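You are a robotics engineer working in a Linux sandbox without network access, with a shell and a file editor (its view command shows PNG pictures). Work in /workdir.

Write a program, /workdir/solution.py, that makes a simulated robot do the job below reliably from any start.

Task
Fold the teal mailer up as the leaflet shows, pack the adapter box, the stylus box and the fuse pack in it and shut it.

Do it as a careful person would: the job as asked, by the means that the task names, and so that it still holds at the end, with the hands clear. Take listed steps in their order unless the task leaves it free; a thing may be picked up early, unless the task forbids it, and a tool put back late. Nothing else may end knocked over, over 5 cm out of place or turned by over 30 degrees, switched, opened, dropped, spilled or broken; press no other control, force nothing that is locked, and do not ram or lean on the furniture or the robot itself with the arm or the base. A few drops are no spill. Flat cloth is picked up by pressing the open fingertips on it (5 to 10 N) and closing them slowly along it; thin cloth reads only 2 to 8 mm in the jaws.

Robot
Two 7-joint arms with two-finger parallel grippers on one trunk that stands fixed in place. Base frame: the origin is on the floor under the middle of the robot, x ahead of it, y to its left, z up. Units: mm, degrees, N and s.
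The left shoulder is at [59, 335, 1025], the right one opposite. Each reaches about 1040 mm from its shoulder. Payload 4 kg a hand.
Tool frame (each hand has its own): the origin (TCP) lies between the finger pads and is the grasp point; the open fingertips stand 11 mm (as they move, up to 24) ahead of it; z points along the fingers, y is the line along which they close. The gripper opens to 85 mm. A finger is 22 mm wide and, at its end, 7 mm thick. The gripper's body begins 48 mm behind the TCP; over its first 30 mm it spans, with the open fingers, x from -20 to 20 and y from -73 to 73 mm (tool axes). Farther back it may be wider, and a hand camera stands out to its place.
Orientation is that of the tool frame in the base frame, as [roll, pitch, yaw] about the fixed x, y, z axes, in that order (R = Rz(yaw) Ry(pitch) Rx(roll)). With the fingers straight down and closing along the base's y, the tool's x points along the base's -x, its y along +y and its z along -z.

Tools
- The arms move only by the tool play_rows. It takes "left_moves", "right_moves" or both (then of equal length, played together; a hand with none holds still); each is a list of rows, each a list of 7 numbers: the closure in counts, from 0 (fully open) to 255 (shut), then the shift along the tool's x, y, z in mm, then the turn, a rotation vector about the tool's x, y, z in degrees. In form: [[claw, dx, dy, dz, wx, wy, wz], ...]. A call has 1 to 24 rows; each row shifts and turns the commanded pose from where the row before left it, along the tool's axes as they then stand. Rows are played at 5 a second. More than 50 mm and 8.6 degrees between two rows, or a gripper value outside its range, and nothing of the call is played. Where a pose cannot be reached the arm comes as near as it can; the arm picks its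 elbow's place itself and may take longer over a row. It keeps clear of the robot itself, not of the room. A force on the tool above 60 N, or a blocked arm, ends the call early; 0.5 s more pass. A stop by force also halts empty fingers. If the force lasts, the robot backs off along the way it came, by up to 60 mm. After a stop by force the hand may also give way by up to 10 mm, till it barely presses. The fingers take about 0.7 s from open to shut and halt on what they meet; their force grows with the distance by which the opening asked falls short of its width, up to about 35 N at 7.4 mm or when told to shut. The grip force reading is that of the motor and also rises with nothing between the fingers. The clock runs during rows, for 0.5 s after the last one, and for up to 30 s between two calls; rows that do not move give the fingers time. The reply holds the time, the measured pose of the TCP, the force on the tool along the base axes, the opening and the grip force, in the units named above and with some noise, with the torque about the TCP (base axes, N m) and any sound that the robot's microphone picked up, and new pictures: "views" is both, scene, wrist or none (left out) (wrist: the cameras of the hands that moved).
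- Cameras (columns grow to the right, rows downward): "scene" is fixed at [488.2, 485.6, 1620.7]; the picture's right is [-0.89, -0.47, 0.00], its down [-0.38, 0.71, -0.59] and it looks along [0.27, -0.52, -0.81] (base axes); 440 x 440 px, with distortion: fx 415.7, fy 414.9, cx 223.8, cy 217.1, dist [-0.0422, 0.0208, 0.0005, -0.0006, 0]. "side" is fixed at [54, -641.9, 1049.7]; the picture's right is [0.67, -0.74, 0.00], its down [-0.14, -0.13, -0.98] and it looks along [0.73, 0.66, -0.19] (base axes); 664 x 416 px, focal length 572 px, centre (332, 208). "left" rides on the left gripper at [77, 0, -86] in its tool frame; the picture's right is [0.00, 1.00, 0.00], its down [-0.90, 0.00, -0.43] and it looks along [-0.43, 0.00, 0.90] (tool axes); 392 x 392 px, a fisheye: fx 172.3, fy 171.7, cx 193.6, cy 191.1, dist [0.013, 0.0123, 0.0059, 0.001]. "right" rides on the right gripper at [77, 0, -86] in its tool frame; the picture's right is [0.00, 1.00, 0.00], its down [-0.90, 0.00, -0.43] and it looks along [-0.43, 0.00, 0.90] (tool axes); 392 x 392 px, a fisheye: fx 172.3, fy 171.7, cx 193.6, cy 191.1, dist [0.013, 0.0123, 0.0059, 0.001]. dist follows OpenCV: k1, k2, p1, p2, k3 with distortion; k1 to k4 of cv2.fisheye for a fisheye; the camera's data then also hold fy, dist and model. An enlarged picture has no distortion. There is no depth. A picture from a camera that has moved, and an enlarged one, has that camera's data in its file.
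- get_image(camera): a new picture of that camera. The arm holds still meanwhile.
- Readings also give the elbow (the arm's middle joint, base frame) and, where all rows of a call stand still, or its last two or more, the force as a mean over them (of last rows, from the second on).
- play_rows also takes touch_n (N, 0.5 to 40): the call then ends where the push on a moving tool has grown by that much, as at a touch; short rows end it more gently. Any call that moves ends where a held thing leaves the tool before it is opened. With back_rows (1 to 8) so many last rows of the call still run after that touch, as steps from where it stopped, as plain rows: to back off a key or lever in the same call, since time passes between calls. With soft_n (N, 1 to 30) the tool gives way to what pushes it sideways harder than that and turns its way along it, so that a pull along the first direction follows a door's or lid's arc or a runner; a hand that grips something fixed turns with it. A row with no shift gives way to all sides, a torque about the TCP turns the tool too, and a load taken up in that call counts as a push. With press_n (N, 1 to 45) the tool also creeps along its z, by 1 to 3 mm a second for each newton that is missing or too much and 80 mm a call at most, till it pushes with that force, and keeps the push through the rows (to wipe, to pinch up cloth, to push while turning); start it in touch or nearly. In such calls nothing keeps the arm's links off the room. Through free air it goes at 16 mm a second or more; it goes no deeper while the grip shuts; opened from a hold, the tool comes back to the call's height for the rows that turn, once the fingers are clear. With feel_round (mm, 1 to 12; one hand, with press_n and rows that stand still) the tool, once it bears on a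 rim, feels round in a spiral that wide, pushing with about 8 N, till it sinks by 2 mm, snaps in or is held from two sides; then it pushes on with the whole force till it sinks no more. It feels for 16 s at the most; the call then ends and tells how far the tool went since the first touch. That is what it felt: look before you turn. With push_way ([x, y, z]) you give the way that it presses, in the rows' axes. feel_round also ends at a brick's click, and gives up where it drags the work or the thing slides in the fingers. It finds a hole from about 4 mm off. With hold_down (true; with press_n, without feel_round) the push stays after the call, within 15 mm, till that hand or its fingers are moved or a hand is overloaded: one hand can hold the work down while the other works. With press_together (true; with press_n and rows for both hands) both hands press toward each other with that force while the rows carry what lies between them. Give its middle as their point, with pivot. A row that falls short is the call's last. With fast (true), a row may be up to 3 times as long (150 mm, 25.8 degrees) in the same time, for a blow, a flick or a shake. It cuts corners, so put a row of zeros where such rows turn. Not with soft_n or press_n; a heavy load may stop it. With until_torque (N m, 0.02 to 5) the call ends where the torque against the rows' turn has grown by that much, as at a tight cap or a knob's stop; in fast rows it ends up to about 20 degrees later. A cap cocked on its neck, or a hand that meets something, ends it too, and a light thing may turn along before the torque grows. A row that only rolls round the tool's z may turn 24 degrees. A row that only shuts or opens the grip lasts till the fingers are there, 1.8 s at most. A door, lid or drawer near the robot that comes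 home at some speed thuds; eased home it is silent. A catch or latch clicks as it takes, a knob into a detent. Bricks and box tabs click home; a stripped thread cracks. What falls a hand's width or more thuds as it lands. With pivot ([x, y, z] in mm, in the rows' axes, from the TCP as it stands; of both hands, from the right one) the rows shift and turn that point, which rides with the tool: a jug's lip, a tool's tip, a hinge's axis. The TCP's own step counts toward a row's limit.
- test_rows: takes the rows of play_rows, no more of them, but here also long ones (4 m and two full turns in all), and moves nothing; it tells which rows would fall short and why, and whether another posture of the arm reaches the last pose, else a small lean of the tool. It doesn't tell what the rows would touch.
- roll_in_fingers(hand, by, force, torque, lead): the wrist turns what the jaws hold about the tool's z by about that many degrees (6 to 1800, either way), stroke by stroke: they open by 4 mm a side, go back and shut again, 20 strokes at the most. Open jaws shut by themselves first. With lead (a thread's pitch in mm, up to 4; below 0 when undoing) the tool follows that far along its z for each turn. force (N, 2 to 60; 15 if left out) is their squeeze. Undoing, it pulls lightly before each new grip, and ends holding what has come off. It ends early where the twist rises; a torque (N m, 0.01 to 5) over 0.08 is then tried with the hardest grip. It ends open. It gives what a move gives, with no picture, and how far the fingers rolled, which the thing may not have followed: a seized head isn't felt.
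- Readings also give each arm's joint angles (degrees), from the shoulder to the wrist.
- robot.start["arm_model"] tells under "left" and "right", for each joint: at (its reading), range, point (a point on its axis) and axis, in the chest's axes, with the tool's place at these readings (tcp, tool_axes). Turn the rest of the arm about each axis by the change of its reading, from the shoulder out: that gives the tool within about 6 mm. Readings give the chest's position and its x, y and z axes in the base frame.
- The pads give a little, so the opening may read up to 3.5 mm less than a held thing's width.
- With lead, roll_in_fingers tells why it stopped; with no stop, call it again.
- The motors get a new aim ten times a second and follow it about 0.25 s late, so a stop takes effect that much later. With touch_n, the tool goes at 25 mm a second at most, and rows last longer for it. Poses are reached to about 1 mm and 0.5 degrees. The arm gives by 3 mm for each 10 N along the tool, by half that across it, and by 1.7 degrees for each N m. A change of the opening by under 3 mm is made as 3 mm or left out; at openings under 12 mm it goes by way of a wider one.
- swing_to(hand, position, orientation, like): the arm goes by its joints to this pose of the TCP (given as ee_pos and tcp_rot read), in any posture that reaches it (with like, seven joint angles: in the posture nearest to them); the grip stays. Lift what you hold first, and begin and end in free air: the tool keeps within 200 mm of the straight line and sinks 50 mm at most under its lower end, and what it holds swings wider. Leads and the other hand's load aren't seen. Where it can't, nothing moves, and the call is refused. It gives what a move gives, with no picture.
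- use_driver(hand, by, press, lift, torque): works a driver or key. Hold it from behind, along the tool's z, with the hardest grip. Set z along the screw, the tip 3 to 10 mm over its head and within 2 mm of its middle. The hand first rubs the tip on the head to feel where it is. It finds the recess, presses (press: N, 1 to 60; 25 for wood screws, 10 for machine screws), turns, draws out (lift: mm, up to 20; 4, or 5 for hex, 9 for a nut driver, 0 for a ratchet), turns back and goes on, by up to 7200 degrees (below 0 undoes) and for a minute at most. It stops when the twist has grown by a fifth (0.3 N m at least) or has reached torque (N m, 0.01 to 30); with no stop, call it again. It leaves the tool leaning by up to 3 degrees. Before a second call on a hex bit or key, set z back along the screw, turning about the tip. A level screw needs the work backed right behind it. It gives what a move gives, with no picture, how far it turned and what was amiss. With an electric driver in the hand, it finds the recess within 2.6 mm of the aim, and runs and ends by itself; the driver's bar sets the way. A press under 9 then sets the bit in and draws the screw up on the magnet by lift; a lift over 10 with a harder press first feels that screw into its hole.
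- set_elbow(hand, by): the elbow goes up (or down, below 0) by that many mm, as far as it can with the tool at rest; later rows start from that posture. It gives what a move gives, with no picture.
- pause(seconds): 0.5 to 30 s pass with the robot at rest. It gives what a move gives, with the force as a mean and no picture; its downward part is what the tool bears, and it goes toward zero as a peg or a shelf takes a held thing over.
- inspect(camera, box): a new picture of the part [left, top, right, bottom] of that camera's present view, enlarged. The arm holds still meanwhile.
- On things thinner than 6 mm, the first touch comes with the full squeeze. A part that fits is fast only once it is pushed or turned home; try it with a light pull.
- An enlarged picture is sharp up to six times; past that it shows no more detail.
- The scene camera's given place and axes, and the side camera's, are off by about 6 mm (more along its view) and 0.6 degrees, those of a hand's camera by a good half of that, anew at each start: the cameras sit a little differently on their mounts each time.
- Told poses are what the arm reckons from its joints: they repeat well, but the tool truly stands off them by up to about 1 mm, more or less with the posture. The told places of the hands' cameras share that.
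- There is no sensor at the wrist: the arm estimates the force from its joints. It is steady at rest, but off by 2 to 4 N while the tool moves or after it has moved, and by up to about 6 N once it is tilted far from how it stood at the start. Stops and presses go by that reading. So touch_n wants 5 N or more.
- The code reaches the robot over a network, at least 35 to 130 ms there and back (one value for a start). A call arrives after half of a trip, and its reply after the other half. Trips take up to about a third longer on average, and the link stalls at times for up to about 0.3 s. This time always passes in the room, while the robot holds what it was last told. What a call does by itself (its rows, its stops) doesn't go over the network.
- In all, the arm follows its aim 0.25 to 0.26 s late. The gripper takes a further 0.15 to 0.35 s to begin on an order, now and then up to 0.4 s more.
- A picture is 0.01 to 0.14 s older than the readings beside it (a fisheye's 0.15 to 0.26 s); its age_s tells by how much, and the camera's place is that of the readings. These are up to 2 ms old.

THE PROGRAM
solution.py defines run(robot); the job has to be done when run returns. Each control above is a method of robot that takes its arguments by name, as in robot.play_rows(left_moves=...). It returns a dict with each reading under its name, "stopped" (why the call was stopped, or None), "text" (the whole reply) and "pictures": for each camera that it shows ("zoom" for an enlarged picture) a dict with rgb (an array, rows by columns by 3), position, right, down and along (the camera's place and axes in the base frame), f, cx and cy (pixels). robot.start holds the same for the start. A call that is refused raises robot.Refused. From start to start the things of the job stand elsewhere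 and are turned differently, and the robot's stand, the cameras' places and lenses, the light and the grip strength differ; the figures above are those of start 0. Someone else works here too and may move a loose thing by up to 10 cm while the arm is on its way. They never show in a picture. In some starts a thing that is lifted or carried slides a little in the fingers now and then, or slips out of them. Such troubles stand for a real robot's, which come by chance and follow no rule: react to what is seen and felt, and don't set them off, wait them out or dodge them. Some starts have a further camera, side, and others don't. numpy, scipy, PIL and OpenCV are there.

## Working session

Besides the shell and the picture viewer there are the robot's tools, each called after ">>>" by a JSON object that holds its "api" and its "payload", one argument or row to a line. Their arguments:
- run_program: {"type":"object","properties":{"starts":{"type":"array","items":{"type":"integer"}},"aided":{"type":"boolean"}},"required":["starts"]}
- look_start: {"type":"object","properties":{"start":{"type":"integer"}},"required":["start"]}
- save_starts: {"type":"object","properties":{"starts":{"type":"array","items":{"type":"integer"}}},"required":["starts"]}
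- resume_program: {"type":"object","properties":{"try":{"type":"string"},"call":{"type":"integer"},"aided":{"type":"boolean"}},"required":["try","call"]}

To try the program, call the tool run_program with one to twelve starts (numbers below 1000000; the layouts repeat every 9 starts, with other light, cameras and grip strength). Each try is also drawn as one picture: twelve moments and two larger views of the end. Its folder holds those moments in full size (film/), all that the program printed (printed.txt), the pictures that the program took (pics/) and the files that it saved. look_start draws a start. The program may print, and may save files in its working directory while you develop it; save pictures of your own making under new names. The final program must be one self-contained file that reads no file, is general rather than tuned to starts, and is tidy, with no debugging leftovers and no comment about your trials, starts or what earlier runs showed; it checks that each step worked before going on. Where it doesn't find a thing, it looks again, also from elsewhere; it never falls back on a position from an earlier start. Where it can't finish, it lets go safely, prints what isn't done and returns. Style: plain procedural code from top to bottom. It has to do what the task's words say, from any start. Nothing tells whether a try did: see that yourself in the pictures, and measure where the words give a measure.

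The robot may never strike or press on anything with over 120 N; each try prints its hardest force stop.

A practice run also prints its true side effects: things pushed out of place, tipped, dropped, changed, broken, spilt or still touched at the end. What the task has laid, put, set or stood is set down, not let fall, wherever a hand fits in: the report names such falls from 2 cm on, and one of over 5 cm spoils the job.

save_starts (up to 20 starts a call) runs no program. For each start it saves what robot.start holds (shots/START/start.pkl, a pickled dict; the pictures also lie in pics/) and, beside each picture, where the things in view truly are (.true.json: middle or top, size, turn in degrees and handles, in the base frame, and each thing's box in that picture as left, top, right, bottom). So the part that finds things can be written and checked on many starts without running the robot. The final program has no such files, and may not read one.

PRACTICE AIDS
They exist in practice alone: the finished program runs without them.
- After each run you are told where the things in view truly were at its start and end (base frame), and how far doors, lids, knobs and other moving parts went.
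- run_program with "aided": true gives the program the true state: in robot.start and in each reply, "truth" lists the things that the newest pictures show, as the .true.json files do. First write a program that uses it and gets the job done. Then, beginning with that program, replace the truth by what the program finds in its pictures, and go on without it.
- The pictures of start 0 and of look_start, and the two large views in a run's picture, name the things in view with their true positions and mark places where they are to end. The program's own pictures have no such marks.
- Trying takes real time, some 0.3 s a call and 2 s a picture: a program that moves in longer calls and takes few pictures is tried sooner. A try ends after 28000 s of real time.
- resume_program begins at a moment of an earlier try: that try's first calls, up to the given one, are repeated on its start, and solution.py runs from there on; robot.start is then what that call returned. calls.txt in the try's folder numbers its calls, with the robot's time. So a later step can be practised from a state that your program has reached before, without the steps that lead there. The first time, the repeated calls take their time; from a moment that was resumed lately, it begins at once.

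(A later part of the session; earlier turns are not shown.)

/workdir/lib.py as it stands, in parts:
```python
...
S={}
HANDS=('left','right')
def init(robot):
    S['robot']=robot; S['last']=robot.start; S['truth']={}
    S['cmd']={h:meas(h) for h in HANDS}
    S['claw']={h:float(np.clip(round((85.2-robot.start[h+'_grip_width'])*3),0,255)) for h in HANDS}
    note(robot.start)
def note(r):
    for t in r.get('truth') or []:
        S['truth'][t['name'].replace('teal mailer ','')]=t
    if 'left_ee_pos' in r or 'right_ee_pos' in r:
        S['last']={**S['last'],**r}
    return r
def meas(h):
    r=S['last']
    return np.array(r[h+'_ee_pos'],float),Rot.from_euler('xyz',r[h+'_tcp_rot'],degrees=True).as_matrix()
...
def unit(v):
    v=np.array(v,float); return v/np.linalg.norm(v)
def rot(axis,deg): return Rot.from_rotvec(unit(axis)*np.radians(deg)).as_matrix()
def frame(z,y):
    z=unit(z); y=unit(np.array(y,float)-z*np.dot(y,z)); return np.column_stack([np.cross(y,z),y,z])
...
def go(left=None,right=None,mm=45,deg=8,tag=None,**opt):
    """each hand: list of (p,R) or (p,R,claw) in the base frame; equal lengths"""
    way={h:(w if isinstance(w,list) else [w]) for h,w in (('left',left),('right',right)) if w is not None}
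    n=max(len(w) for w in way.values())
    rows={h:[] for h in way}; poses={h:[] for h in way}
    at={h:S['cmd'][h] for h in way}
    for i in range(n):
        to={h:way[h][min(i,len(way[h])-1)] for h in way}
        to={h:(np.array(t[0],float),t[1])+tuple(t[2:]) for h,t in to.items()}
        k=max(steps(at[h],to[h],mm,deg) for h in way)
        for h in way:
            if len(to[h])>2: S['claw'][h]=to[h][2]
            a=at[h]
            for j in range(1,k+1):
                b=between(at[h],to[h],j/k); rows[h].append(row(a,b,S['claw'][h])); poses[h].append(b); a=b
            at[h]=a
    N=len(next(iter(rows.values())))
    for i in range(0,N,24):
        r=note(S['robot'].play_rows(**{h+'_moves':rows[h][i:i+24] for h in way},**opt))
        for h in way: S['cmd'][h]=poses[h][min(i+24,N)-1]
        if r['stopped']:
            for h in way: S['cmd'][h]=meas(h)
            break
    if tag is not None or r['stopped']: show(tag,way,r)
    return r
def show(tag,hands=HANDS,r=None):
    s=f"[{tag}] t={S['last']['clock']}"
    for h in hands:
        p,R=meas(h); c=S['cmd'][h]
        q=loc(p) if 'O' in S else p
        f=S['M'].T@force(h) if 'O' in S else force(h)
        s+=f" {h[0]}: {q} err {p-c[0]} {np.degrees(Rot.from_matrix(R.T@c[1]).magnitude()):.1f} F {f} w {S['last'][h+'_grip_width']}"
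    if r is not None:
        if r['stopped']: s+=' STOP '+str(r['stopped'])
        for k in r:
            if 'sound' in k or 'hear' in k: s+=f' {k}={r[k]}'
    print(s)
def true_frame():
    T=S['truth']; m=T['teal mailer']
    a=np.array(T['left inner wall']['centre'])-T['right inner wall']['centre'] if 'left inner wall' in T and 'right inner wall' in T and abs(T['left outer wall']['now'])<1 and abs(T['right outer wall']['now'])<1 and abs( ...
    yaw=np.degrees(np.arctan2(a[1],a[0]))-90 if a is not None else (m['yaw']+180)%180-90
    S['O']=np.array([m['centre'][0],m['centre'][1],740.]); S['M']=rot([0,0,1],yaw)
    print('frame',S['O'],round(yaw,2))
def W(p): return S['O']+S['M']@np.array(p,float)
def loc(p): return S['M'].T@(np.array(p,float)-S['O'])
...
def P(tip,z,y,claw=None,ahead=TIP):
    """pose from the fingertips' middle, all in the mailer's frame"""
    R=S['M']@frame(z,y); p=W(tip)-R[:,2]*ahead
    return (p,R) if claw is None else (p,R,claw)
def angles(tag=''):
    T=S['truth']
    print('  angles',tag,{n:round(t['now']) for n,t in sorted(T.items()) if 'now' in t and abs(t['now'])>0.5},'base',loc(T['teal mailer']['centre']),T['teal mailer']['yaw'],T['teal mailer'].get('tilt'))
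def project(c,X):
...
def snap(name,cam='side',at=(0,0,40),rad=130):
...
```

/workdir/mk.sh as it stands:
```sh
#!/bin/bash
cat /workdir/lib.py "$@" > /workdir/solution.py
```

```bash
cd /workdir; python3 -m pip list 2>/dev/null | head -40; which gcc g++ cc; cat >> lib.py <<'E'
def axrot(a,t):
    K=np.array([[0,-a[2],a[1]],[a[2],0,-a[0]],[-a[1],a[0],0]]); return np.eye(3)+np.sin(t)*K+(1-np.cos(t))*K@K
def fk(h,q,st=None):
    st=st or S['robot'].start
    m=st['arm_model'][h]; R=np.eye(3); t=np.array(st['chest position'],float); pts=[]; axs=[]
    for i in range(7):
        a=unit(m['axis'][i]); c=np.array(m['point'][i])
        pts.append(R@c+t); axs.append(R@a)
        Q=axrot(a,np.radians(q[i]-m['at'][i])); t=t+R@(c-Q@c); R=R@Q
    return R@np.array(m['tcp'])+t,R@np.array(m['tool_axes']).T,np.array(pts),np.array(axs)
def ik(h,p,R,q0,st=None,pull=None,n=60):
    q=np.array(q0,float)
    for i in range(n):
        x,Q,pts,axs=fk(h,q,st)
        e=np.r_[(p-x)/300,Rot.from_matrix(R@Q.T).as_rotvec()]
        J=np.vstack([np.cross(axs,x-pts).T/300,axs.T])
        Ji=J.T@np.linalg.inv(J@J.T+1e-4*np.eye(6))
        d=Ji@e
        if pull is not None and i<n-6: d+=(np.eye(7)-Ji@J)@pull(q,pts,axs)
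        d*=min(1,0.3/(np.abs(d).max()+1e-9)); q+=np.degrees(d)
        if np.abs(d).max()<1e-4 and (pull is None): break
    return (q+180)%360-180,np.linalg.norm(e)
E
python3 - <<'E'
import pickle
exec(open('/workdir/lib.py').read())
st=pickle.load(open('/workdir/shots/3/start.pkl','rb'))
print(fk('left',[66.2, 59.0, 83.4, 92.5, -49.1, 106.0, -156.0],st)[:2])
print(fk('right',[-47.0, 19.0, -50.3, 90.3, 14.8, 77.7, 175.1],st)[:2])
for h in HANDS:
    x,R,p,a=fk(h,[0]*7,st); print(x);print(R);print(p);print(a)
for s in range(18):
    st=pickle.load(open(f'/workdir/shots/{s}/start.pkl','rb'))
    print(s,st['left_joint angles'],st['right_joint angles'],st['left_tcp_rot'],st['right_tcp_rot'],st['arm_model']['left']['range'][6])
E
```

```text
(array([375.4, 119. , 911.9]), array([[-0.9,  0. , -0.4],
       [ 0. ,  1. ,  0. ],
       [ 0.4,  0. , -0.9]]))
(array([ 450.5, -398.7, 1049.3]), array([[-1., -0.,  0.],
       [-0.,  1.,  0.],
       [-0.,  0., -1.]]))
[  60.2  328.6 2069.3]
[[-1. -0.  0.]
 [ 0. -1.  0.]
 [ 0.  0.  1.]]
[[  60.1  330.   896.3]
 [  60.1  335.4 1024.7]
 [  60.1  341.8 1235. ]
 [  60.1  335.4 1445.4]
 [  60.1  329.  1653.9]
 [  60.1  328.8 1759.8]
 [  60.1  328.6 1927.2]]
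[[ 0.  0. -1.]
 [ 0.  1.  0.]
 [ 0.  0.  1.]
 [ 0.  1. -0.]
 [ 0.  0.  1.]
 [ 0.  1.  0.]
 [ 0.  0.  1.]]
[  60.1 -328.7 2069.3]
[[-1.  0. -0.]
 [-0. -1.  0.]
 [-0.  0.  1.]]
[[  60.1 -330.   896.3]
 [  60.1 -335.4 1024.7]
 [  60.  -341.7 1235.1]
 [  60.1 -335.4 1445.5]
 [  60.1 -329.  1653.9]
 [  60.1 -328.8 1759.8]
 [  60.1 -328.6 1927.2]]
[[ 0.  0.  1.]
 [ 0.  1.  0.]
 [ 0. -0. -1.]
 [ 0.  1. -0.]
 [ 0. -0. -1.]
 [-0.  1. -0.]
 [ 0. -0. -1.]]
0 [-8.7, 22.6, -30.5, 87.4, 11.7, 73.2, 156.7] [-13.9, 32.6, -50.3, 85.3, 25.7, 74.2, 141.2] [180.0, 0.0, 180.0] [-179.8, 0.0, -179.8] [-175.0, 175.0]
1 [-21.1, 24.0, -49.5, 81.4, 18.2, 82.6, 151.8] [-1.9, 31.7, -40.3, 73.8, 20.0, 81.4, 143.1] [-179.9, 0.1, 180.0] [179.8, 0.0, -179.9] [-175.0, 175.0]
2 [-1.0, 16.5, -34.5, 84.9, 9.4, 81.5, 146.2] [-25.8, 28.8, -60.8, 82.5, 25.0, 83.2, 145.2] [-180.0, 0.0, 180.0] [-180.0, -0.1, -179.9] [-175.0, 175.0]
3 [-46.9, 5.4, -1.0, 94.7, -0.1, 79.9, -134.2] [-10.7, 18.1, -47.4, 84.8, 13.3, 82.9, 143.1] [-179.9, 0.1, -179.8] [180.0, 0.1, 180.0] [-175.0, 175.0]
4 [-8.0, 21.9, -29.9, 84.5, 10.9, 76.6, 157.3] [4.2, 33.3, -35.9, 70.4, 19.0, 81.9, 141.9] [-179.9, 0.0, -180.0] [-180.0, 0.1, -180.0] [-175.0, 175.0]
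5 [-2.5, 33.6, -40.7, 79.0, 21.8, 75.3, 141.1] [-11.8, 32.5, -48.2, 84.1, 24.6, 74.4, 141.5] [180.0, 0.0, 180.0] [180.0, 0.0, -179.9] [-175.0, 175.0]
6 [7.3, 22.0, -33.0, 80.8, 11.9, 80.7, 139.6] [-26.2, 31.2, -62.4, 86.1, 27.9, 79.5, 142.2] [-180.0, 0.0, 180.0] [-180.0, 0.1, 180.0] [-175.0, 175.0]
7 [-7.7, 30.0, -43.0, 78.9, 20.4, 78.8, 144.7] [-17.9, 38.4, -53.2, 80.4, 30.8, 76.3, 143.5] [179.9, 0.2, 180.0] [-180.0, 0.0, -180.0] [-175.0, 175.0]
8 [-7.5, 22.4, -32.2, 78.8, 11.8, 82.2, 155.6] [-8.1, 18.0, -44.6, 84.5, 12.7, 82.7, 143.3] [180.0, 0.0, -180.0] [-180.0, 0.0, -180.0] [-175.0, 175.0]
9 [-21.6, 26.0, -47.0, 92.2, 19.9, 70.6, 150.7] [-13.1, 31.3, -47.8, 84.9, 23.6, 74.2, 143.0] [180.0, 0.0, -180.0] [-180.0, 0.0, -180.0] [-175.0, 175.0]
10 [-29.9, 38.5, -57.3, 82.5, 32.5, 76.6, 150.9] [-1.4, 20.8, -41.2, 83.3, 13.7, 81.0, 140.0] [-180.0, 0.0, -180.0] [-180.0, 0.0, -180.0] [-175.0, 175.0]
11 [-21.9, 31.5, -54.5, 91.1, 26.6, 71.4, 142.8] [3.6, 22.0, -36.3, 84.4, 13.1, 77.8, 139.4] [-180.0, 0.0, -180.0] [180.0, 0.0, 180.0] [-175.0, 175.0]
12 [-28.1, 25.0, -58.0, 82.3, 21.1, 84.2, 150.4] [-21.5, 33.2, -61.9, 82.4, 29.3, 81.6, 139.4] [179.9, 0.0, -179.9] [180.0, 0.1, 180.0] [-175.0, 175.0]
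13 [-40.2, 29.7, -72.6, 90.2, 28.7, 81.2, 145.2] [-13.9, 31.6, -51.6, 80.8, 24.6, 79.3, 141.9] [180.0, 0.1, -179.9] [179.9, 0.0, 179.9] [-175.0, 175.0]
14 [-11.2, 25.5, -34.7, 91.8, 15.4, 67.5, 153.3] [-26.4, 34.7, -57.1, 80.6, 29.1, 80.1, 149.2] [180.0, 0.0, 179.9] [-180.0, 0.1, -180.0] [-175.0, 175.0]
15 [-5.4, 30.8, -38.0, 84.2, 19.4, 71.7, 145.1] [-24.5, 27.2, -53.7, 88.6, 22.3, 75.5, 148.1] [-180.0, 0.0, -180.0] [179.9, 0.0, 180.0] [-175.0, 175.0]
16 [-17.0, 32.8, -35.4, 80.8, 19.2, 72.5, 160.1] [0.2, 19.4, -37.7, 82.5, 11.9, 82.0, 142.2] [-180.0, 0.0, 180.0] [180.0, 0.0, -179.9] [-175.0, 175.0]
17 [-26.5, 40.3, -72.3, 88.0, 38.7, 80.2, 131.3] [-15.2, 31.0, -52.4, 81.0, 24.5, 79.9, 142.6] [-180.0, 0.1, 180.0] [180.0, 0.0, 180.0] [-175.0, 175.0]which: no gcc in (/usr/local/sbin:/usr/local/bin:/usr/sbin:/usr/bin:/sbin:/bin)
which: no g++ in (/usr/local/sbin:/usr/local/bin:/usr/sbin:/usr/bin:/sbin:/bin)
which: no cc in (/usr/local/sbin:/usr/local/bin:/usr/sbin:/usr/bin:/sbin:/bin)
```

```bash
cd /workdir; cat >> lib.py <<'E'
def posture(h,p,R,q3=-25,st=None):
    best=None
    sg=1 if h=='left' else -1
    az=-sg*np.degrees(np.arctan2(p[1]-R[1,2]*300-sg*335,p[0]-R[0,2]*300-60))
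    def pull(q,pts,axs):
        g=np.zeros(7); g[2]=np.radians(q3-q[2])*0.7; return g
    for q5,q6 in ((0,50),(70,60),(-70,60),(0,-40),(140,40),(-140,40)):
        q=np.array([az-15,45,q3,85,q5,q6,0.])
        Q=fk(h,q,st)[1]
        x=Q.T@R[:,0]; q[6]=sg*np.degrees(np.arctan2(x[1],x[0]))
        q,e=ik(h,p,R,q,st,pull,30)
        lim=np.array([175,126,175,145,175,117,175.])
        c=e*1e4+np.sum(np.maximum(0,np.abs(q)-lim+25)**2)*0.05+(100 if q[3]<2 else 0)+abs(q[4])*0.05+(5 if q[5]<0 else 0)
        if best is None or c<best[0]: best=(c,q,e)
    return best[1]
def swing(h,pose,q3=-25,tag=None):
    q=posture(h,pose[0],pose[1],q3)
    r=note(S['robot'].swing_to(hand=h,position=[float(x) for x in pose[0]],orientation=[float(x) for x in Rot.from_matrix(pose[1]).as_euler('xyz',degrees=True)],like=[float(x) for x in q]))
    S['cmd'][h]=(np.array(pose[0],float),pose[1])
    print('swing',h,'want',q,'got',r[h+'_joint angles']); show(tag,[h],r)
    return r
E
python3 - <<'E'
import re
s=open('/workdir/lib.py').read()
s=s.replace("""        if r['stopped']:
            for h in way: S['cmd'][h]=meas(h)
            break
    if tag is not None or r['stopped']: show(tag,way,r)""","""        short=[k+str(r[k]) for k in r if 'out of reach' in k]
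        if short: print('SHORT',short,[r[h+'_joint angles'] for h in way])
        if r['stopped'] or short:
            for h in way: S['cmd'][h]=meas(h)
            break
    if tag is not None or r['stopped']: show(tag,way,r)""")
s=s.replace("""            if 'sound' in k or 'hear' in k: s+=f' {k}={r[k]}'""","""            if not (k.startswith(('left_','right_','chest','left joints','right joints')) or k in ('stopped','text','clock','truth','pictures')): s+=f' <{k}={r[k]}>'""")
open('/workdir/lib.py','w').write(s)
E
cat > e1.py <<'E'
def run(robot):
    init(robot); true_frame()
    out=[]
    go(right=(np.array([450,-400,1050.]),S['cmd']['right'][1]),tag='park')
    z=rot([0,1,0],-25.4)@np.array([0,0,-1.])
    R=S['M']@frame(z,[0,-1,0])
    first=True
    for u,v in [(0,0),(0,130),(0,-130),(130,0),(170,90),(170,-90)]:
        p=W([u-30,v,230])-R@np.array([77,0,-86.])
        if first: swing('left',(p,R)); first=False
        r=go(left=(p,R),tag='look',views='wrist')
        out.append(r['pictures']['left'])
        r=note(robot.inspect(camera='left',box=[110,70,280,240])); out.append(r['pictures']['zoom'])
    pickle.dump((out,S['O'],S['M'],S['truth']),open('geo.pkl','wb'))
E
./mk.sh e1.py
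```

```text
(no output)
```

>>> {"api": "run_program", "payload": {
  "starts": [3],
  "aided": true
}}

```text
start 3: the program ran to its end; ended at 18 s after 14 calls; force stops 0; side effects: none; picture: runs/005_start3/film.png
truly, at the start (base frame, mm): teal mailer middle [598.0, -29.0, 741.0], turned -90.0 degrees; adapter box middle [707.0, 247.0, 748.0], turned -89.0 degrees; teal mailer inside top [602.0, -29.0, 743.0], turned -90.0 degrees; stylus box middle [813.0, 240.0, 748.0], turned -95.0 degrees; fuse pack middle [864.0, -249.0, 748.0], turned -78.0 degrees; teal mailer right front ear middle [517.0, -142.0, 741.0], turned to -0.0 degrees (shut 90.0, open 0.0); teal mailer front wall middle [515.0, -29.0, 741.0], turned to 0.0 degrees (shut 90.0, open 0.0); teal mailer right outer wall middle [599.0, -154.0, 741.0], turned to -0.0 degrees (shut 90.0, open 0.0); teal mailer right wall top middle [599.0, -188.0, 741.0], turned to -0.0 degrees (shut 90.0, open 0.0); teal mailer right inner wall middle [599.0, -222.0, 741.0], turned to -0.0 degrees (shut 90.0, open 0.0); teal mailer right back ear middle [680.0, -141.0, 741.0], turned to 0.0 degrees (shut 90.0, open 0.0); teal mailer left front ear middle [516.0, 84.0, 741.0], turned to -0.0 degrees (shut 90.0, open 0.0); teal mailer back wall middle [681.0, -28.0, 741.0], turned to -0.0 degrees (shut 90.0, open 0.0)
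truly, at the end (base frame, mm): teal mailer middle [598.0, -29.0, 741.0], turned -90.0 degrees; adapter box middle [707.0, 247.0, 748.0], turned -89.0 degrees; teal mailer inside top [602.0, -29.0, 743.0], turned -90.0 degrees; stylus box middle [813.0, 240.0, 748.0], turned -95.0 degrees; fuse pack middle [864.0, -249.0, 748.0], turned -78.0 degrees; teal mailer right back ear middle [680.0, -141.0, 741.0], turned to 0.0 degrees (shut 90.0, open 0.0); teal mailer right lid wing middle [763.0, -133.0, 741.0], turned to 0.0 degrees (shut 90.0, open 0.0); teal mailer back wall middle [681.0, -28.0, 741.0], turned to -0.0 degrees (shut 90.0, open 0.0); teal mailer lid middle [763.0, -28.0, 741.0], turned to -0.0 degrees (shut 90.0, open 0.0); teal mailer right outer wall middle [599.0, -154.0, 741.0], turned to -0.0 degrees (shut 90.0, open 0.0); teal mailer right wall top middle [599.0, -188.0, 741.0], turned to -0.0 degrees (shut 90.0, open 0.0); teal mailer right inner wall middle [599.0, -222.0, 741.0], turned to -0.0 degrees (shut 90.0, open 0.0); teal mailer tuck flap middle [840.0, -27.0, 741.0], turned to -0.0 degrees (shut 90.0, open 0.0); teal mailer right front ear middle [517.0, -142.0, 741.0], turned to -0.0 degrees (shut 90.0, open 0.0); teal mailer left lid wing middle [762.0, 77.0, 741.0], turned to 0.0 degrees (shut 90.0, open 0.0); teal mailer left back ear middle [679.0, 84.0, 741.0], turned to 0.0 degrees (shut 90.0, open 0.0)
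truly, parts that move: teal mailer right front ear turns from 90 (shut) to 0 (open) degrees: -0 at the start, -0 to -0 on the way, -0 at the end; teal mailer front wall turns from 90 (shut) to 0 (open) degrees: 0 at the start, 0 to 0 on the way, 0 at the end; teal mailer right outer wall turns from 90 (shut) to 0 (open) degrees: -0 at the start, -0 to -0 on the way, -0 at the end; teal mailer right wall top turns from 90 (shut) to 0 (open) degrees: -0 at the start, -0 to -0 on the way, -0 at the end; teal mailer right inner wall turns from 90 (shut) to 0 (open) degrees: -0 at the start, -0 to -0 on the way, -0 at the end; teal mailer right back ear turns from 90 (shut) to 0 (open) degrees: 0 at the start, 0 to 0 on the way, 0 at the end; teal mailer left front ear turns from 90 (shut) to 0 (open) degrees: -0 at the start, -0 to -0 on the way, -0 at the end; teal mailer back wall turns from 90 (shut) to 0 (open) degrees: -0 at the start, -0 to -0 on the way, -0 at the end
frame [598. -29. 740.] 0.0
[park] t=1.9 r: [-147.7 -371.7  310.7] err [ 0.3 -0.7  0.7] 0.2 F [0.  0.1 1. ] w 85.3
swing left want [ 31.   41.9 -24.7  92.9  55.4  43.5 -87.8] got [32.4, 41.7, -22.6, 92.8, 53.8, 42.8, -86.8]
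[None] t=6.4 l: [-63.2  -0.5 118.5] err [-0.5 -0.5 -0.8] 0.2 F [0.4 0.1 1.6] w 85.3
[look] t=7.2 l: [-62.9  -0.2 119. ] err [-0.2 -0.2 -0.3] 0.1 F [0.4 0.1 1.6] w 85.3
[look] t=8.5 l: [-63.6 130.2 119.3] err [-0.9  0.2  0. ] 0.1 F [ 0.6 -0.4  1.2] w 85.3
[look] t=11.1 l: [ -61.2 -128.4  119.9] err [1.5 1.6 0.6] 0.2 F [ 0.2 -0.4  0.9] w 85.3
[look] t=13.6 l: [ 67.3  -0.3 119.4] err [-0.  -0.3  0.1] 0.1 F [0.6 0.9 1.3] w 85.3
[look] t=15.1 l: [106.4  89.9 119.6] err [-0.9 -0.1  0.3] 0.1 F [-0.2 -0.4  1.2] w 85.3
[look] t=17.4 l: [107.7 -90.5 120.1] err [ 0.4 -0.5  0.8] 0.1 F [0.5 0.1 0.3] w 85.3
```

```bash
cd /workdir; cat > rect.py <<'E'
exec(open('/workdir/lib.py').read())
out,O,M,T=pickle.load(open('runs/005_start3/geo.pkl','rb'))
S['O']=O;S['M']=M
for n,t in sorted(T.items()):
    if 'pivot' in t: print(n,'c',loc(t['centre']),'piv',loc(t['pivot']),t['axis'],[loc(x) for x in t.get('handles',[])])
k=3
us=np.arange(-130,290,1/k); vs=np.arange(-240,240,1/k)
U,V=np.meshgrid(us,vs,indexing='ij')
X=O+np.stack([U,V,0*U+3],-1).reshape(-1,3)@M.T
best=np.full(U.shape,1e9); img=np.zeros(U.shape+(3,),np.uint8)
for c in out[1::2]:
    uv=project(c,X).reshape(U.shape+(2,)).astype(np.float32)
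    im=cv2.remap(c['rgb'],uv[...,0],uv[...,1],cv2.INTER_CUBIC)
    ok=(uv>2).all(-1)&(uv<388).all(-1)
    cp=loc(c['position']); d=np.hypot(U-cp[0]-30,V-cp[1]); d[~ok]=1e9
    d[cv2.dilate((im.max(-1)<60).astype(np.uint8),np.ones((9,9)))>0]+=0
    m=d<best; img[m]=im[m]; best[m]=d[m]
img=img[::-1,::-1].copy()
for u in range(-120,290,20):
    y=int((290-u)*k); cv2.line(img,(0,y),(12,y),(255,0,0)); cv2.putText(img,str(u),(14,y+4),0,0.4,(255,0,0))
for v in range(-220,240,20):
    x=int((240-v)*k); cv2.line(img,(x,0),(x,12),(255,0,0)); cv2.putText(img,str(v),(x-12,24),0,0.4,(255,0,0))
Image.fromarray(img).save('v/rect.png')
Image.fromarray(np.vstack([np.hstack([c['rgb'] for c in out[i:i+4]]) for i in (0,4,8)])).save('v/raw.png')
E
python3 rect.py
```

```text
back wall c [83.  1.  1.] piv [52.  1.  1.] [0.0, -1.0, 0.0] []
front wall c [-83.   0.   1.] piv [-51.   0.   1.] [0.0, 1.0, 0.0] []
left back ear c [ 81. 113.   1.] piv [83. 91.  1.] [1.0, 0.0, 0.0] [array([ 77., 130.,   1.])]
left front ear c [-82. 113.   1.] piv [-84.  90.   1.] [1.0, 0.0, 0.0] [array([-78., 129.,   1.])]
left inner wall c [ -1. 194.   1.] piv [ -1. 164.   1.] [1.0, 0.0, 0.0] [array([ -1., 218.,   1.])]
left lid wing c [164. 106.   1.] piv [162.  83.   1.] [1.0, 0.0, 0.0] [array([174., 129.,   1.])]
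left outer wall c [ -1. 125.   1.] piv [ 0. 94.  1.] [1.0, 0.0, 0.0] []
left wall top c [ -1. 160.   1.] piv [ -1. 157.   1.] [1.0, 0.0, 0.0] []
lid c [165.   1.   1.] piv [115.   1.   1.] [0.0, -1.0, 0.0] []
right back ear c [  82. -112.    1.] piv [ 84. -89.   1.] [-1.0, 0.0, 0.0] [array([  78., -129.,    1.])]
right front ear c [ -81. -113.    1.] piv [-83. -90.   1.] [-1.0, 0.0, 0.0] [array([ -77., -129.,    1.])]
right inner wall c [   1. -193.    1.] piv [   1. -163.    1.] [-1.0, 0.0, 0.0] [array([   1., -217.,    1.])]
right lid wing c [ 165. -104.    1.] piv [163. -81.   1.] [-1.0, 0.0, 0.0] [array([ 175., -127.,    1.])]
right outer wall c [   1. -125.    1.] piv [  1. -93.   1.] [-1.0, 0.0, 0.0] []
right wall top c [   1. -159.    1.] piv [   1. -156.    1.] [-1.0, 0.0, 0.0] []
tuck flap c [242.   2.   1.] piv [214.   1.   1.] [0.0, -1.0, 0.0] [array([262.,   2.,   1.])]
```

View /workdir/v/rect.png

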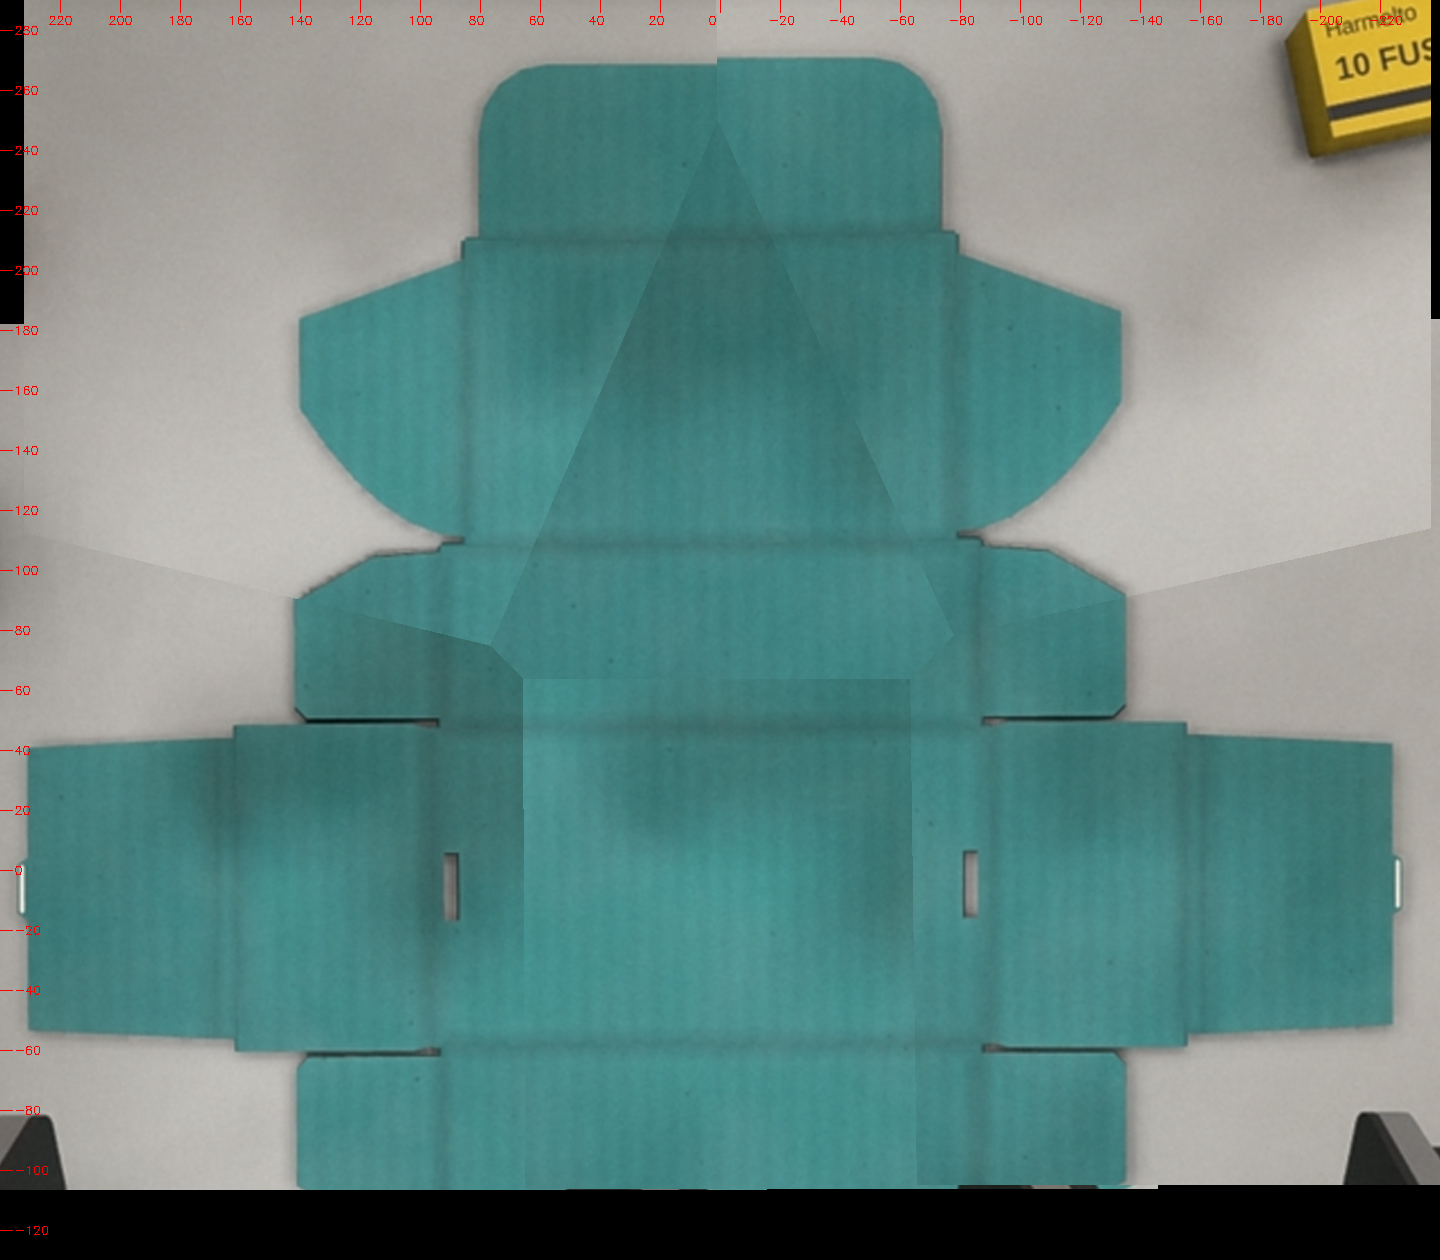

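View /workdir/v/raw.png

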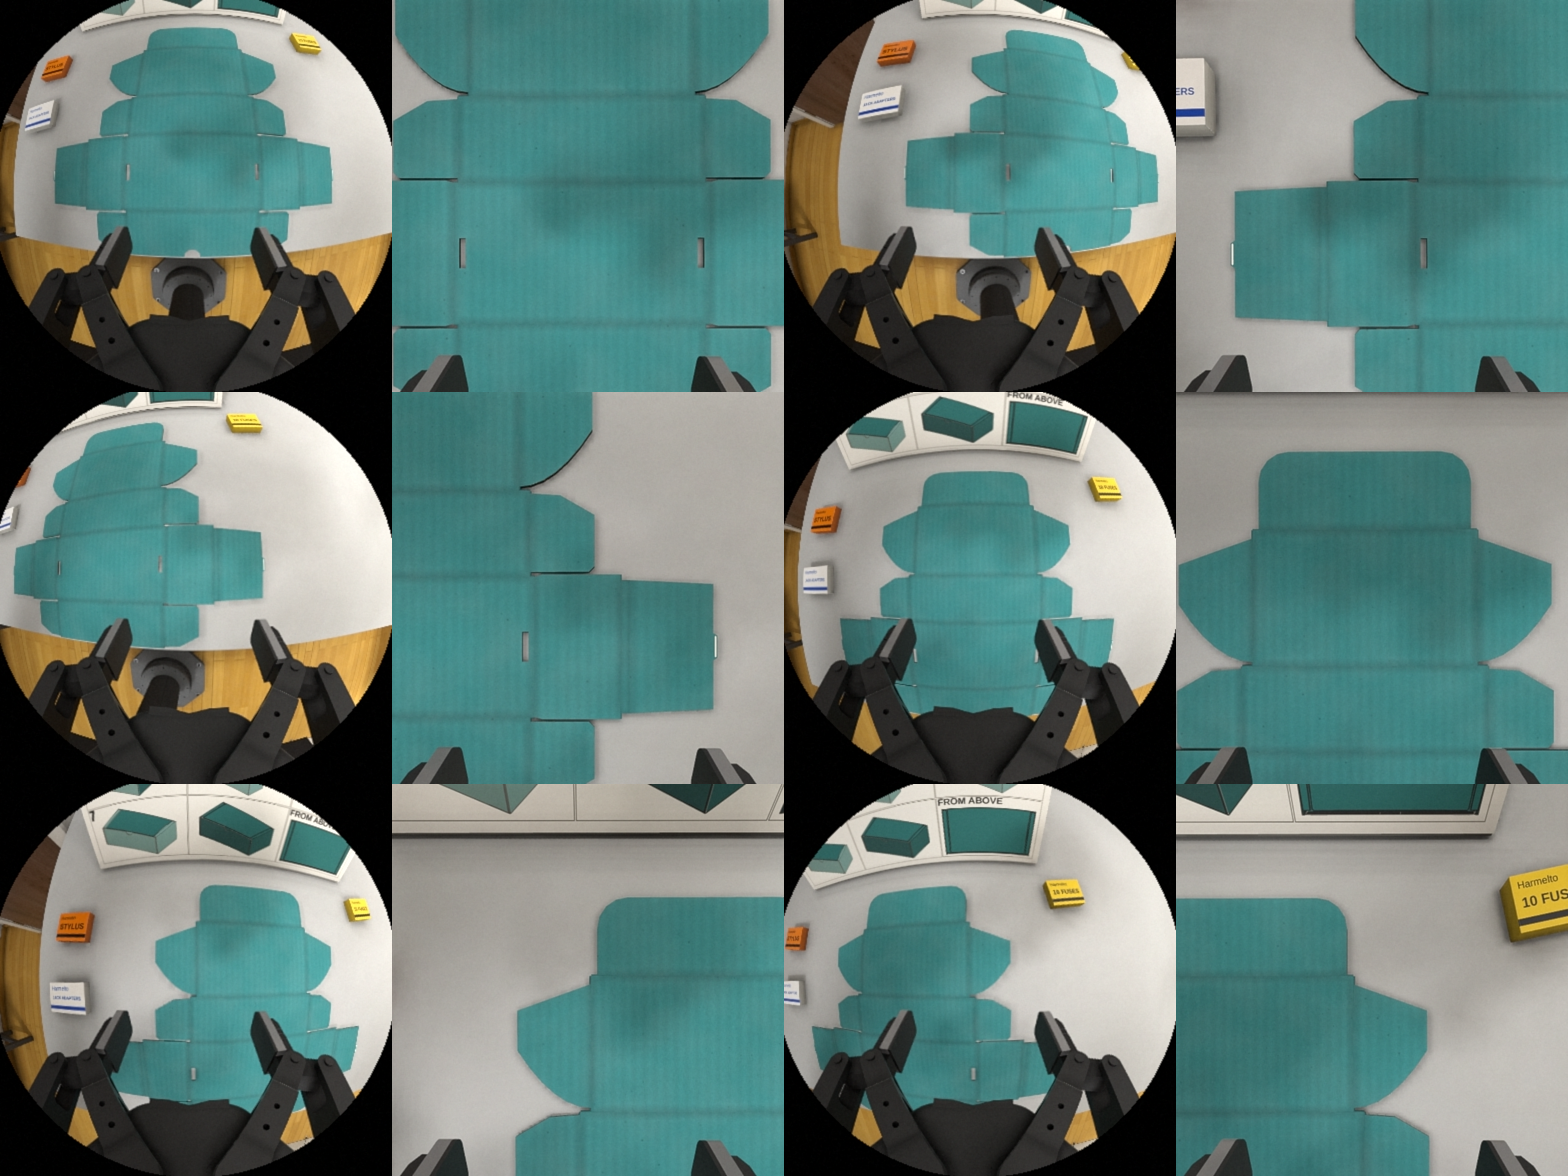

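```bash
cd /workdir
cat > e2.py <<'E'
def ang(n): return S['truth'][n]['now'] if n in S['truth'] else None
def run(robot):
    init(robot); true_frame()
    zr=unit([0,0.6,-1])
    swing('right',P([0,-50,150],zr,[1,0,0],255))
    swing('left',P([-135,40,150],[0,0,-1],[-1,0,0],255))
    go(left=P([-130,40,20],[0,0,-1],[-1,0,0],255),right=P([0,-50,25],zr,[1,0,0],255),tag='down')
    go(right=P([0,-50,0],zr,[1,0,0]),touch_n=6,tag='touch r')
    go(right=[S['cmd']['right']]*5,tag='still')
    go(left=P([-130,40,-8],[0,0,-1],[-1,0,0]),touch_n=6,tag='touch l')
    go(left=[S['cmd']['left']]*5,tag='still')
    p,R=S['cmd']['left']
    for i in range(5):
        p=p+[0,0,0.5]; go(left=[(p,R)]*3,tag='up')
    p,R=S['cmd']['right']
    for i in range(5):
        p=p+[0,0,-1]; go(right=[(p,R)]*3,tag='dn')
    snap('a',at=(-80,20,20),rad=80)
E
./mk.sh e2.py
```

```text
(no output)
```

>>> {"api": "run_program", "payload": {
  "starts": [4],
  "aided": true
}}

```text
start 4: the program ran to its end; ended at 31 s after 18 calls; force stops 0; side effects: post box is still touched; picture: runs/006_start4/film.png
truly, at the start (base frame, mm): teal mailer middle [612.0, 42.0, 741.0], turned -80.0 degrees; adapter box middle [686.0, 264.0, 748.0], turned -105.0 degrees; teal mailer inside top [616.0, 43.0, 743.0], turned -80.0 degrees; stylus box middle [774.0, 272.0, 748.0], turned -94.0 degrees; fuse pack middle [736.0, -339.0, 748.0], turned -124.0 degrees; teal mailer right front ear middle [550.0, -82.0, 741.0], turned to -0.0 degrees (shut 90.0, open 0.0); teal mailer right wall top middle [639.0, -115.0, 741.0], turned to -0.0 degrees (shut 90.0, open 0.0); teal mailer left inner wall middle [579.0, 233.0, 741.0], turned to -0.0 degrees (shut 90.0, open 0.0);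 teal mailer right outer wall middle [633.0, -81.0, 741.0], turned to -0.0 degrees (shut 90.0, open 0.0); teal mailer left front ear middle [512.0, 139.0, 741.0], turned to -0.0 degrees (shut 90.0, open 0.0); teal mailer right inner wall middle [645.0, -149.0, 741.0], turned to -0.0 degrees (shut 90.0, open 0.0); teal mailer left wall top middle [585.0, 200.0, 741.0], turned to -0.0 degrees (shut 90.0, open 0.0); teal mailer left outer wall middle [591.0, 166.0, 741.0], turned to -0.0 degrees (shut 90.0, open 0.0); teal mailer front wall middle [530.0, 28.0, 741.0], turned to 0.0 degrees (shut 90.0, open 0.0); teal mailer right back ear middle [711.0, -55.0, 741.0], turned to 0.0 degrees (shut 90.0, open 0.0); teal mailer left back ear middle [673.0, 167.0, 741.0], turned to 0.0 degrees (shut 90.0, open 0.0)
truly, at the end (base frame, mm): teal mailer middle [612.0, 43.0, 741.0], turned -80.0 degrees; adapter box middle [686.0, 264.0, 748.0], turned -105.0 degrees; teal mailer inside top [616.0, 43.0, 743.0], turned -80.0 degrees; stylus box middle [774.0, 272.0, 748.0], turned -94.0 degrees; fuse pack middle [736.0, -339.0, 748.0], turned -124.0 degrees; teal mailer front wall middle [531.0, 28.0, 742.0], turned to 0.0 degrees (shut 90.0, open 0.0); teal mailer right outer wall middle [633.0, -81.0, 741.0], turned to 0.0 degrees (shut 90.0, open 0.0); teal mailer left front ear middle [513.0, 140.0, 742.0], turned to -0.0 degrees (shut 90.0, open 0.0); teal mailer right back ear middle [712.0, -55.0, 741.0], turned to 0.0 degrees (shut 90.0, open 0.0); teal mailer right front ear middle [551.0, -82.0, 742.0], turned to 0.0 degrees (shut 90.0, open 0.0); teal mailer right wall top middle [639.0, -115.0, 741.0], turned to -0.0 degrees (shut 90.0, open 0.0); teal mailer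 back wall middle [694.0, 57.0, 741.0], turned to 0.0 degrees (shut 90.0, open 0.0); teal mailer right inner wall middle [645.0, -148.0, 742.0], turned to -0.0 degrees (shut 90.0, open 0.0); teal mailer left outer wall middle [591.0, 166.0, 742.0], turned to 0.1 degrees (shut 90.0, open 0.0); teal mailer right lid wing middle [792.0, -33.0, 741.0], turned to 0.0 degrees (shut 90.0, open 0.0); teal mailer lid middle [774.0, 70.0, 742.0], turned to -0.0 degrees (shut 90.0, open 0.0)
truly, parts that move: teal mailer right front ear turns from 90 (shut) to 0 (open) degrees: -0 at the start, -0 to -0 on the way, 0 at the end; teal mailer right wall top turns from 90 (shut) to 0 (open) degrees: -0 at the start, -0 to -0 on the way, -0 at the end; teal mailer left inner wall turns from 90 (shut) to 0 (open) degrees: -0 at the start, -0 to -0 on the way, -0 at the end; teal mailer right outer wall turns from 90 (shut) to 0 (open) degrees: -0 at the start, -0 to -0 on the way, 0 at the end; teal mailer left front ear turns from 90 (shut) to 0 (open) degrees: -0 at the start, -0 to -0 on the way, -0 at the end; teal mailer right inner wall turns from 90 (shut) to 0 (open) degrees: -0 at the start, -0 to -0 on the way, -0 at the end; teal mailer left wall top turns from 90 (shut) to 0 (open) degrees: -0 at the start, -0 to -0 on the way, -0 at the end; teal mailer left outer wall turns from 90 (shut) to 0 (open) degrees: -0 at the start, -0 to 0.1 on the way, 0.1 at the end
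frame [612.  42. 740.] 9.8
swing right want [  3.4  52.1 -25.   62.8 -12.4  63.4  86.4] got [3.4, 52.1, -25.2, 62.7, -11.9, 63.4, 86.1]
[None] t=3.6 r: [  0.4 -62.5 170.7] err [ 0.4 -0.1  0.1] 0.3 F [-0.9 -1.   1.6] w 85.1
swing left want [ 17.8  34.5 -25.   87.7  15.8  61.3  33.7] got [17.7, 34.7, -25.1, 87.5, 15.8, 61.4, 33.7]
[None] t=10.7 l: [-134.7   39.6  173.6] err [ 0.3 -0.3 -0.4] 0.2 F [-1.8  1.  -0.6] w 85.1
[down] t=12.4 l: [-130.    39.8   43.9] err [ 0.  -0.2 -0.1] 0.1 F [-1.3 -0.4 -1. ] w 0.0 r: [ -0.  -62.5  45.4] err [-0.  -0.2 -0.2] 0.2 F [ 0.1 -0.8  0.5] w 0.0
[touch r] t=14.2 r: [ -0.1 -62.1  29. ] err [0. 0. 0.] 0.0 F [ 0.3 -0.8  1.7] w 0.0 STOP stopped in row 1 (right hand): the force on the tool changed by as much as was asked; the commanded pose now lies on the row's line, as far along as the tool got <stopped in row 1 (right hand)=the force on the tool changed by as much as was asked; the commanded pose now lies on the row's line, as far along as the tool got>
[still] t=15.8 r: [  0.1 -61.9  29. ] err [0.1 0.2 0. ] 0.0 F [ 0.5 -0.5  1.4] w 0.0
[touch l] t=17.5 l: [-129.9   40.    24.3] err [0. 0. 0.] 0.0 F [-1.8  1.2  0.8] w 0.0 STOP stopped in row 1 (left hand): the force on the tool changed by as much as was asked; the commanded pose now lies on the row's line, as far along as the tool got <stopped in row 1 (left hand)=the force on the tool changed by as much as was asked; the commanded pose now lies on the row's line, as far along as the tool got>
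[still] t=19.1 l: [-129.7   39.9   24.3] err [ 0.2 -0.1  0. ] 0.0 F [-1.6  1.   0.2] w 0.0
[up] t=20.2 l: [-129.7   39.9   24.3] err [ 0.2 -0.1 -0.5] 0.0 F [-1.2  1.   0. ] w 0.0
[up] t=21.4 l: [-129.5   39.7   25.2] err [ 0.4 -0.2 -0.1] 0.0 F [-0.4  1.2 -0.3] w 0.0
[up] t=22.6 l: [-129.5   39.7   25.2] err [ 0.4 -0.2 -0.6] 0.0 F [-0.5  1.2 -0.4] w 0.0
[up] t=23.8 l: [-129.8   39.7   26.2] err [ 0.1 -0.3 -0.1] 0.0 F [-1.2  1.6 -0.6] w 0.0
[up] t=25.0 l: [-129.8   39.7   26.2] err [ 0.1 -0.3 -0.6] 0.0 F [-1.4  1.5 -0.7] w 0.0
[dn] t=26.1 r: [ -0.  -61.8  29. ] err [0.  0.3 1. ] 0.1 F [-0.  -0.1  3.3] w 0.0
[dn] t=27.3 r: [ -0.  -61.9  28.9] err [0.  0.2 1.9] 0.1 F [-0.6 -0.4  4.9] w 0.0
[dn] t=28.5 r: [ -0.  -61.9  28.8] err [0.  0.2 2.8] 0.1 F [-1.2 -0.7  6.4] w 0.0
[dn] t=29.7 r: [ -0.  -61.9  28.8] err [0.  0.2 3.8] 0.1 F [-1.8 -1.   7.8] w 0.0
[dn] t=30.9 r: [  0.1 -61.9  28.7] err [0.1 0.2 4.7] 0.1 F [-2.4 -1.2  9.4] w 0.0
  angles a {} base [0.2 1.  1. ] -80.0 0
```

```bash
cd /workdir; cat > e2.py <<'E'
def ang(n): return S['truth'][n]['now'] if n in S['truth'] else None
def run(robot):
    init(robot); true_frame()
    zr=unit([0,0.6,-1]); dn=[0,0,-1]; y=[-1,0,0]
    go(left=S['cmd']['left']+(255,),right=S['cmd']['right']+(255,))
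    swing('right',P([0,-50,150],zr,[1,0,0],255))
    swing('left',P([-135,40,150],dn,y,255))
    go(left=P([-130,40,20],dn,y,255),right=P([0,-50,25],zr,[1,0,0],255),tag='down')
    go(right=P([0,-50,1],zr,[1,0,0]),mm=5,tag='hold')
    go(left=P([-130,40,0.6],dn,y),mm=5,tag='low')
    for u in (-124,-123,-122,-121,-120,-119):
        go(left=[P([u,40,0.6],dn,y)]*3,tag='in')
    angles()
    snap('a',at=(-100,20,20),rad=50)
    for a in (2,4,6,9,12,16,20,25):
        r=63; t=np.radians(a)
        go(left=[P([-119+r*(1-np.cos(t)),40,0.6+r*np.sin(t)],dn,y)]*3,tag=f'arc {a}')
        print(ang('front wall'))
    snap('b',at=(-100,20,20),rad=50)
E
./mk.sh e2.py
```

```text
(no output)
```

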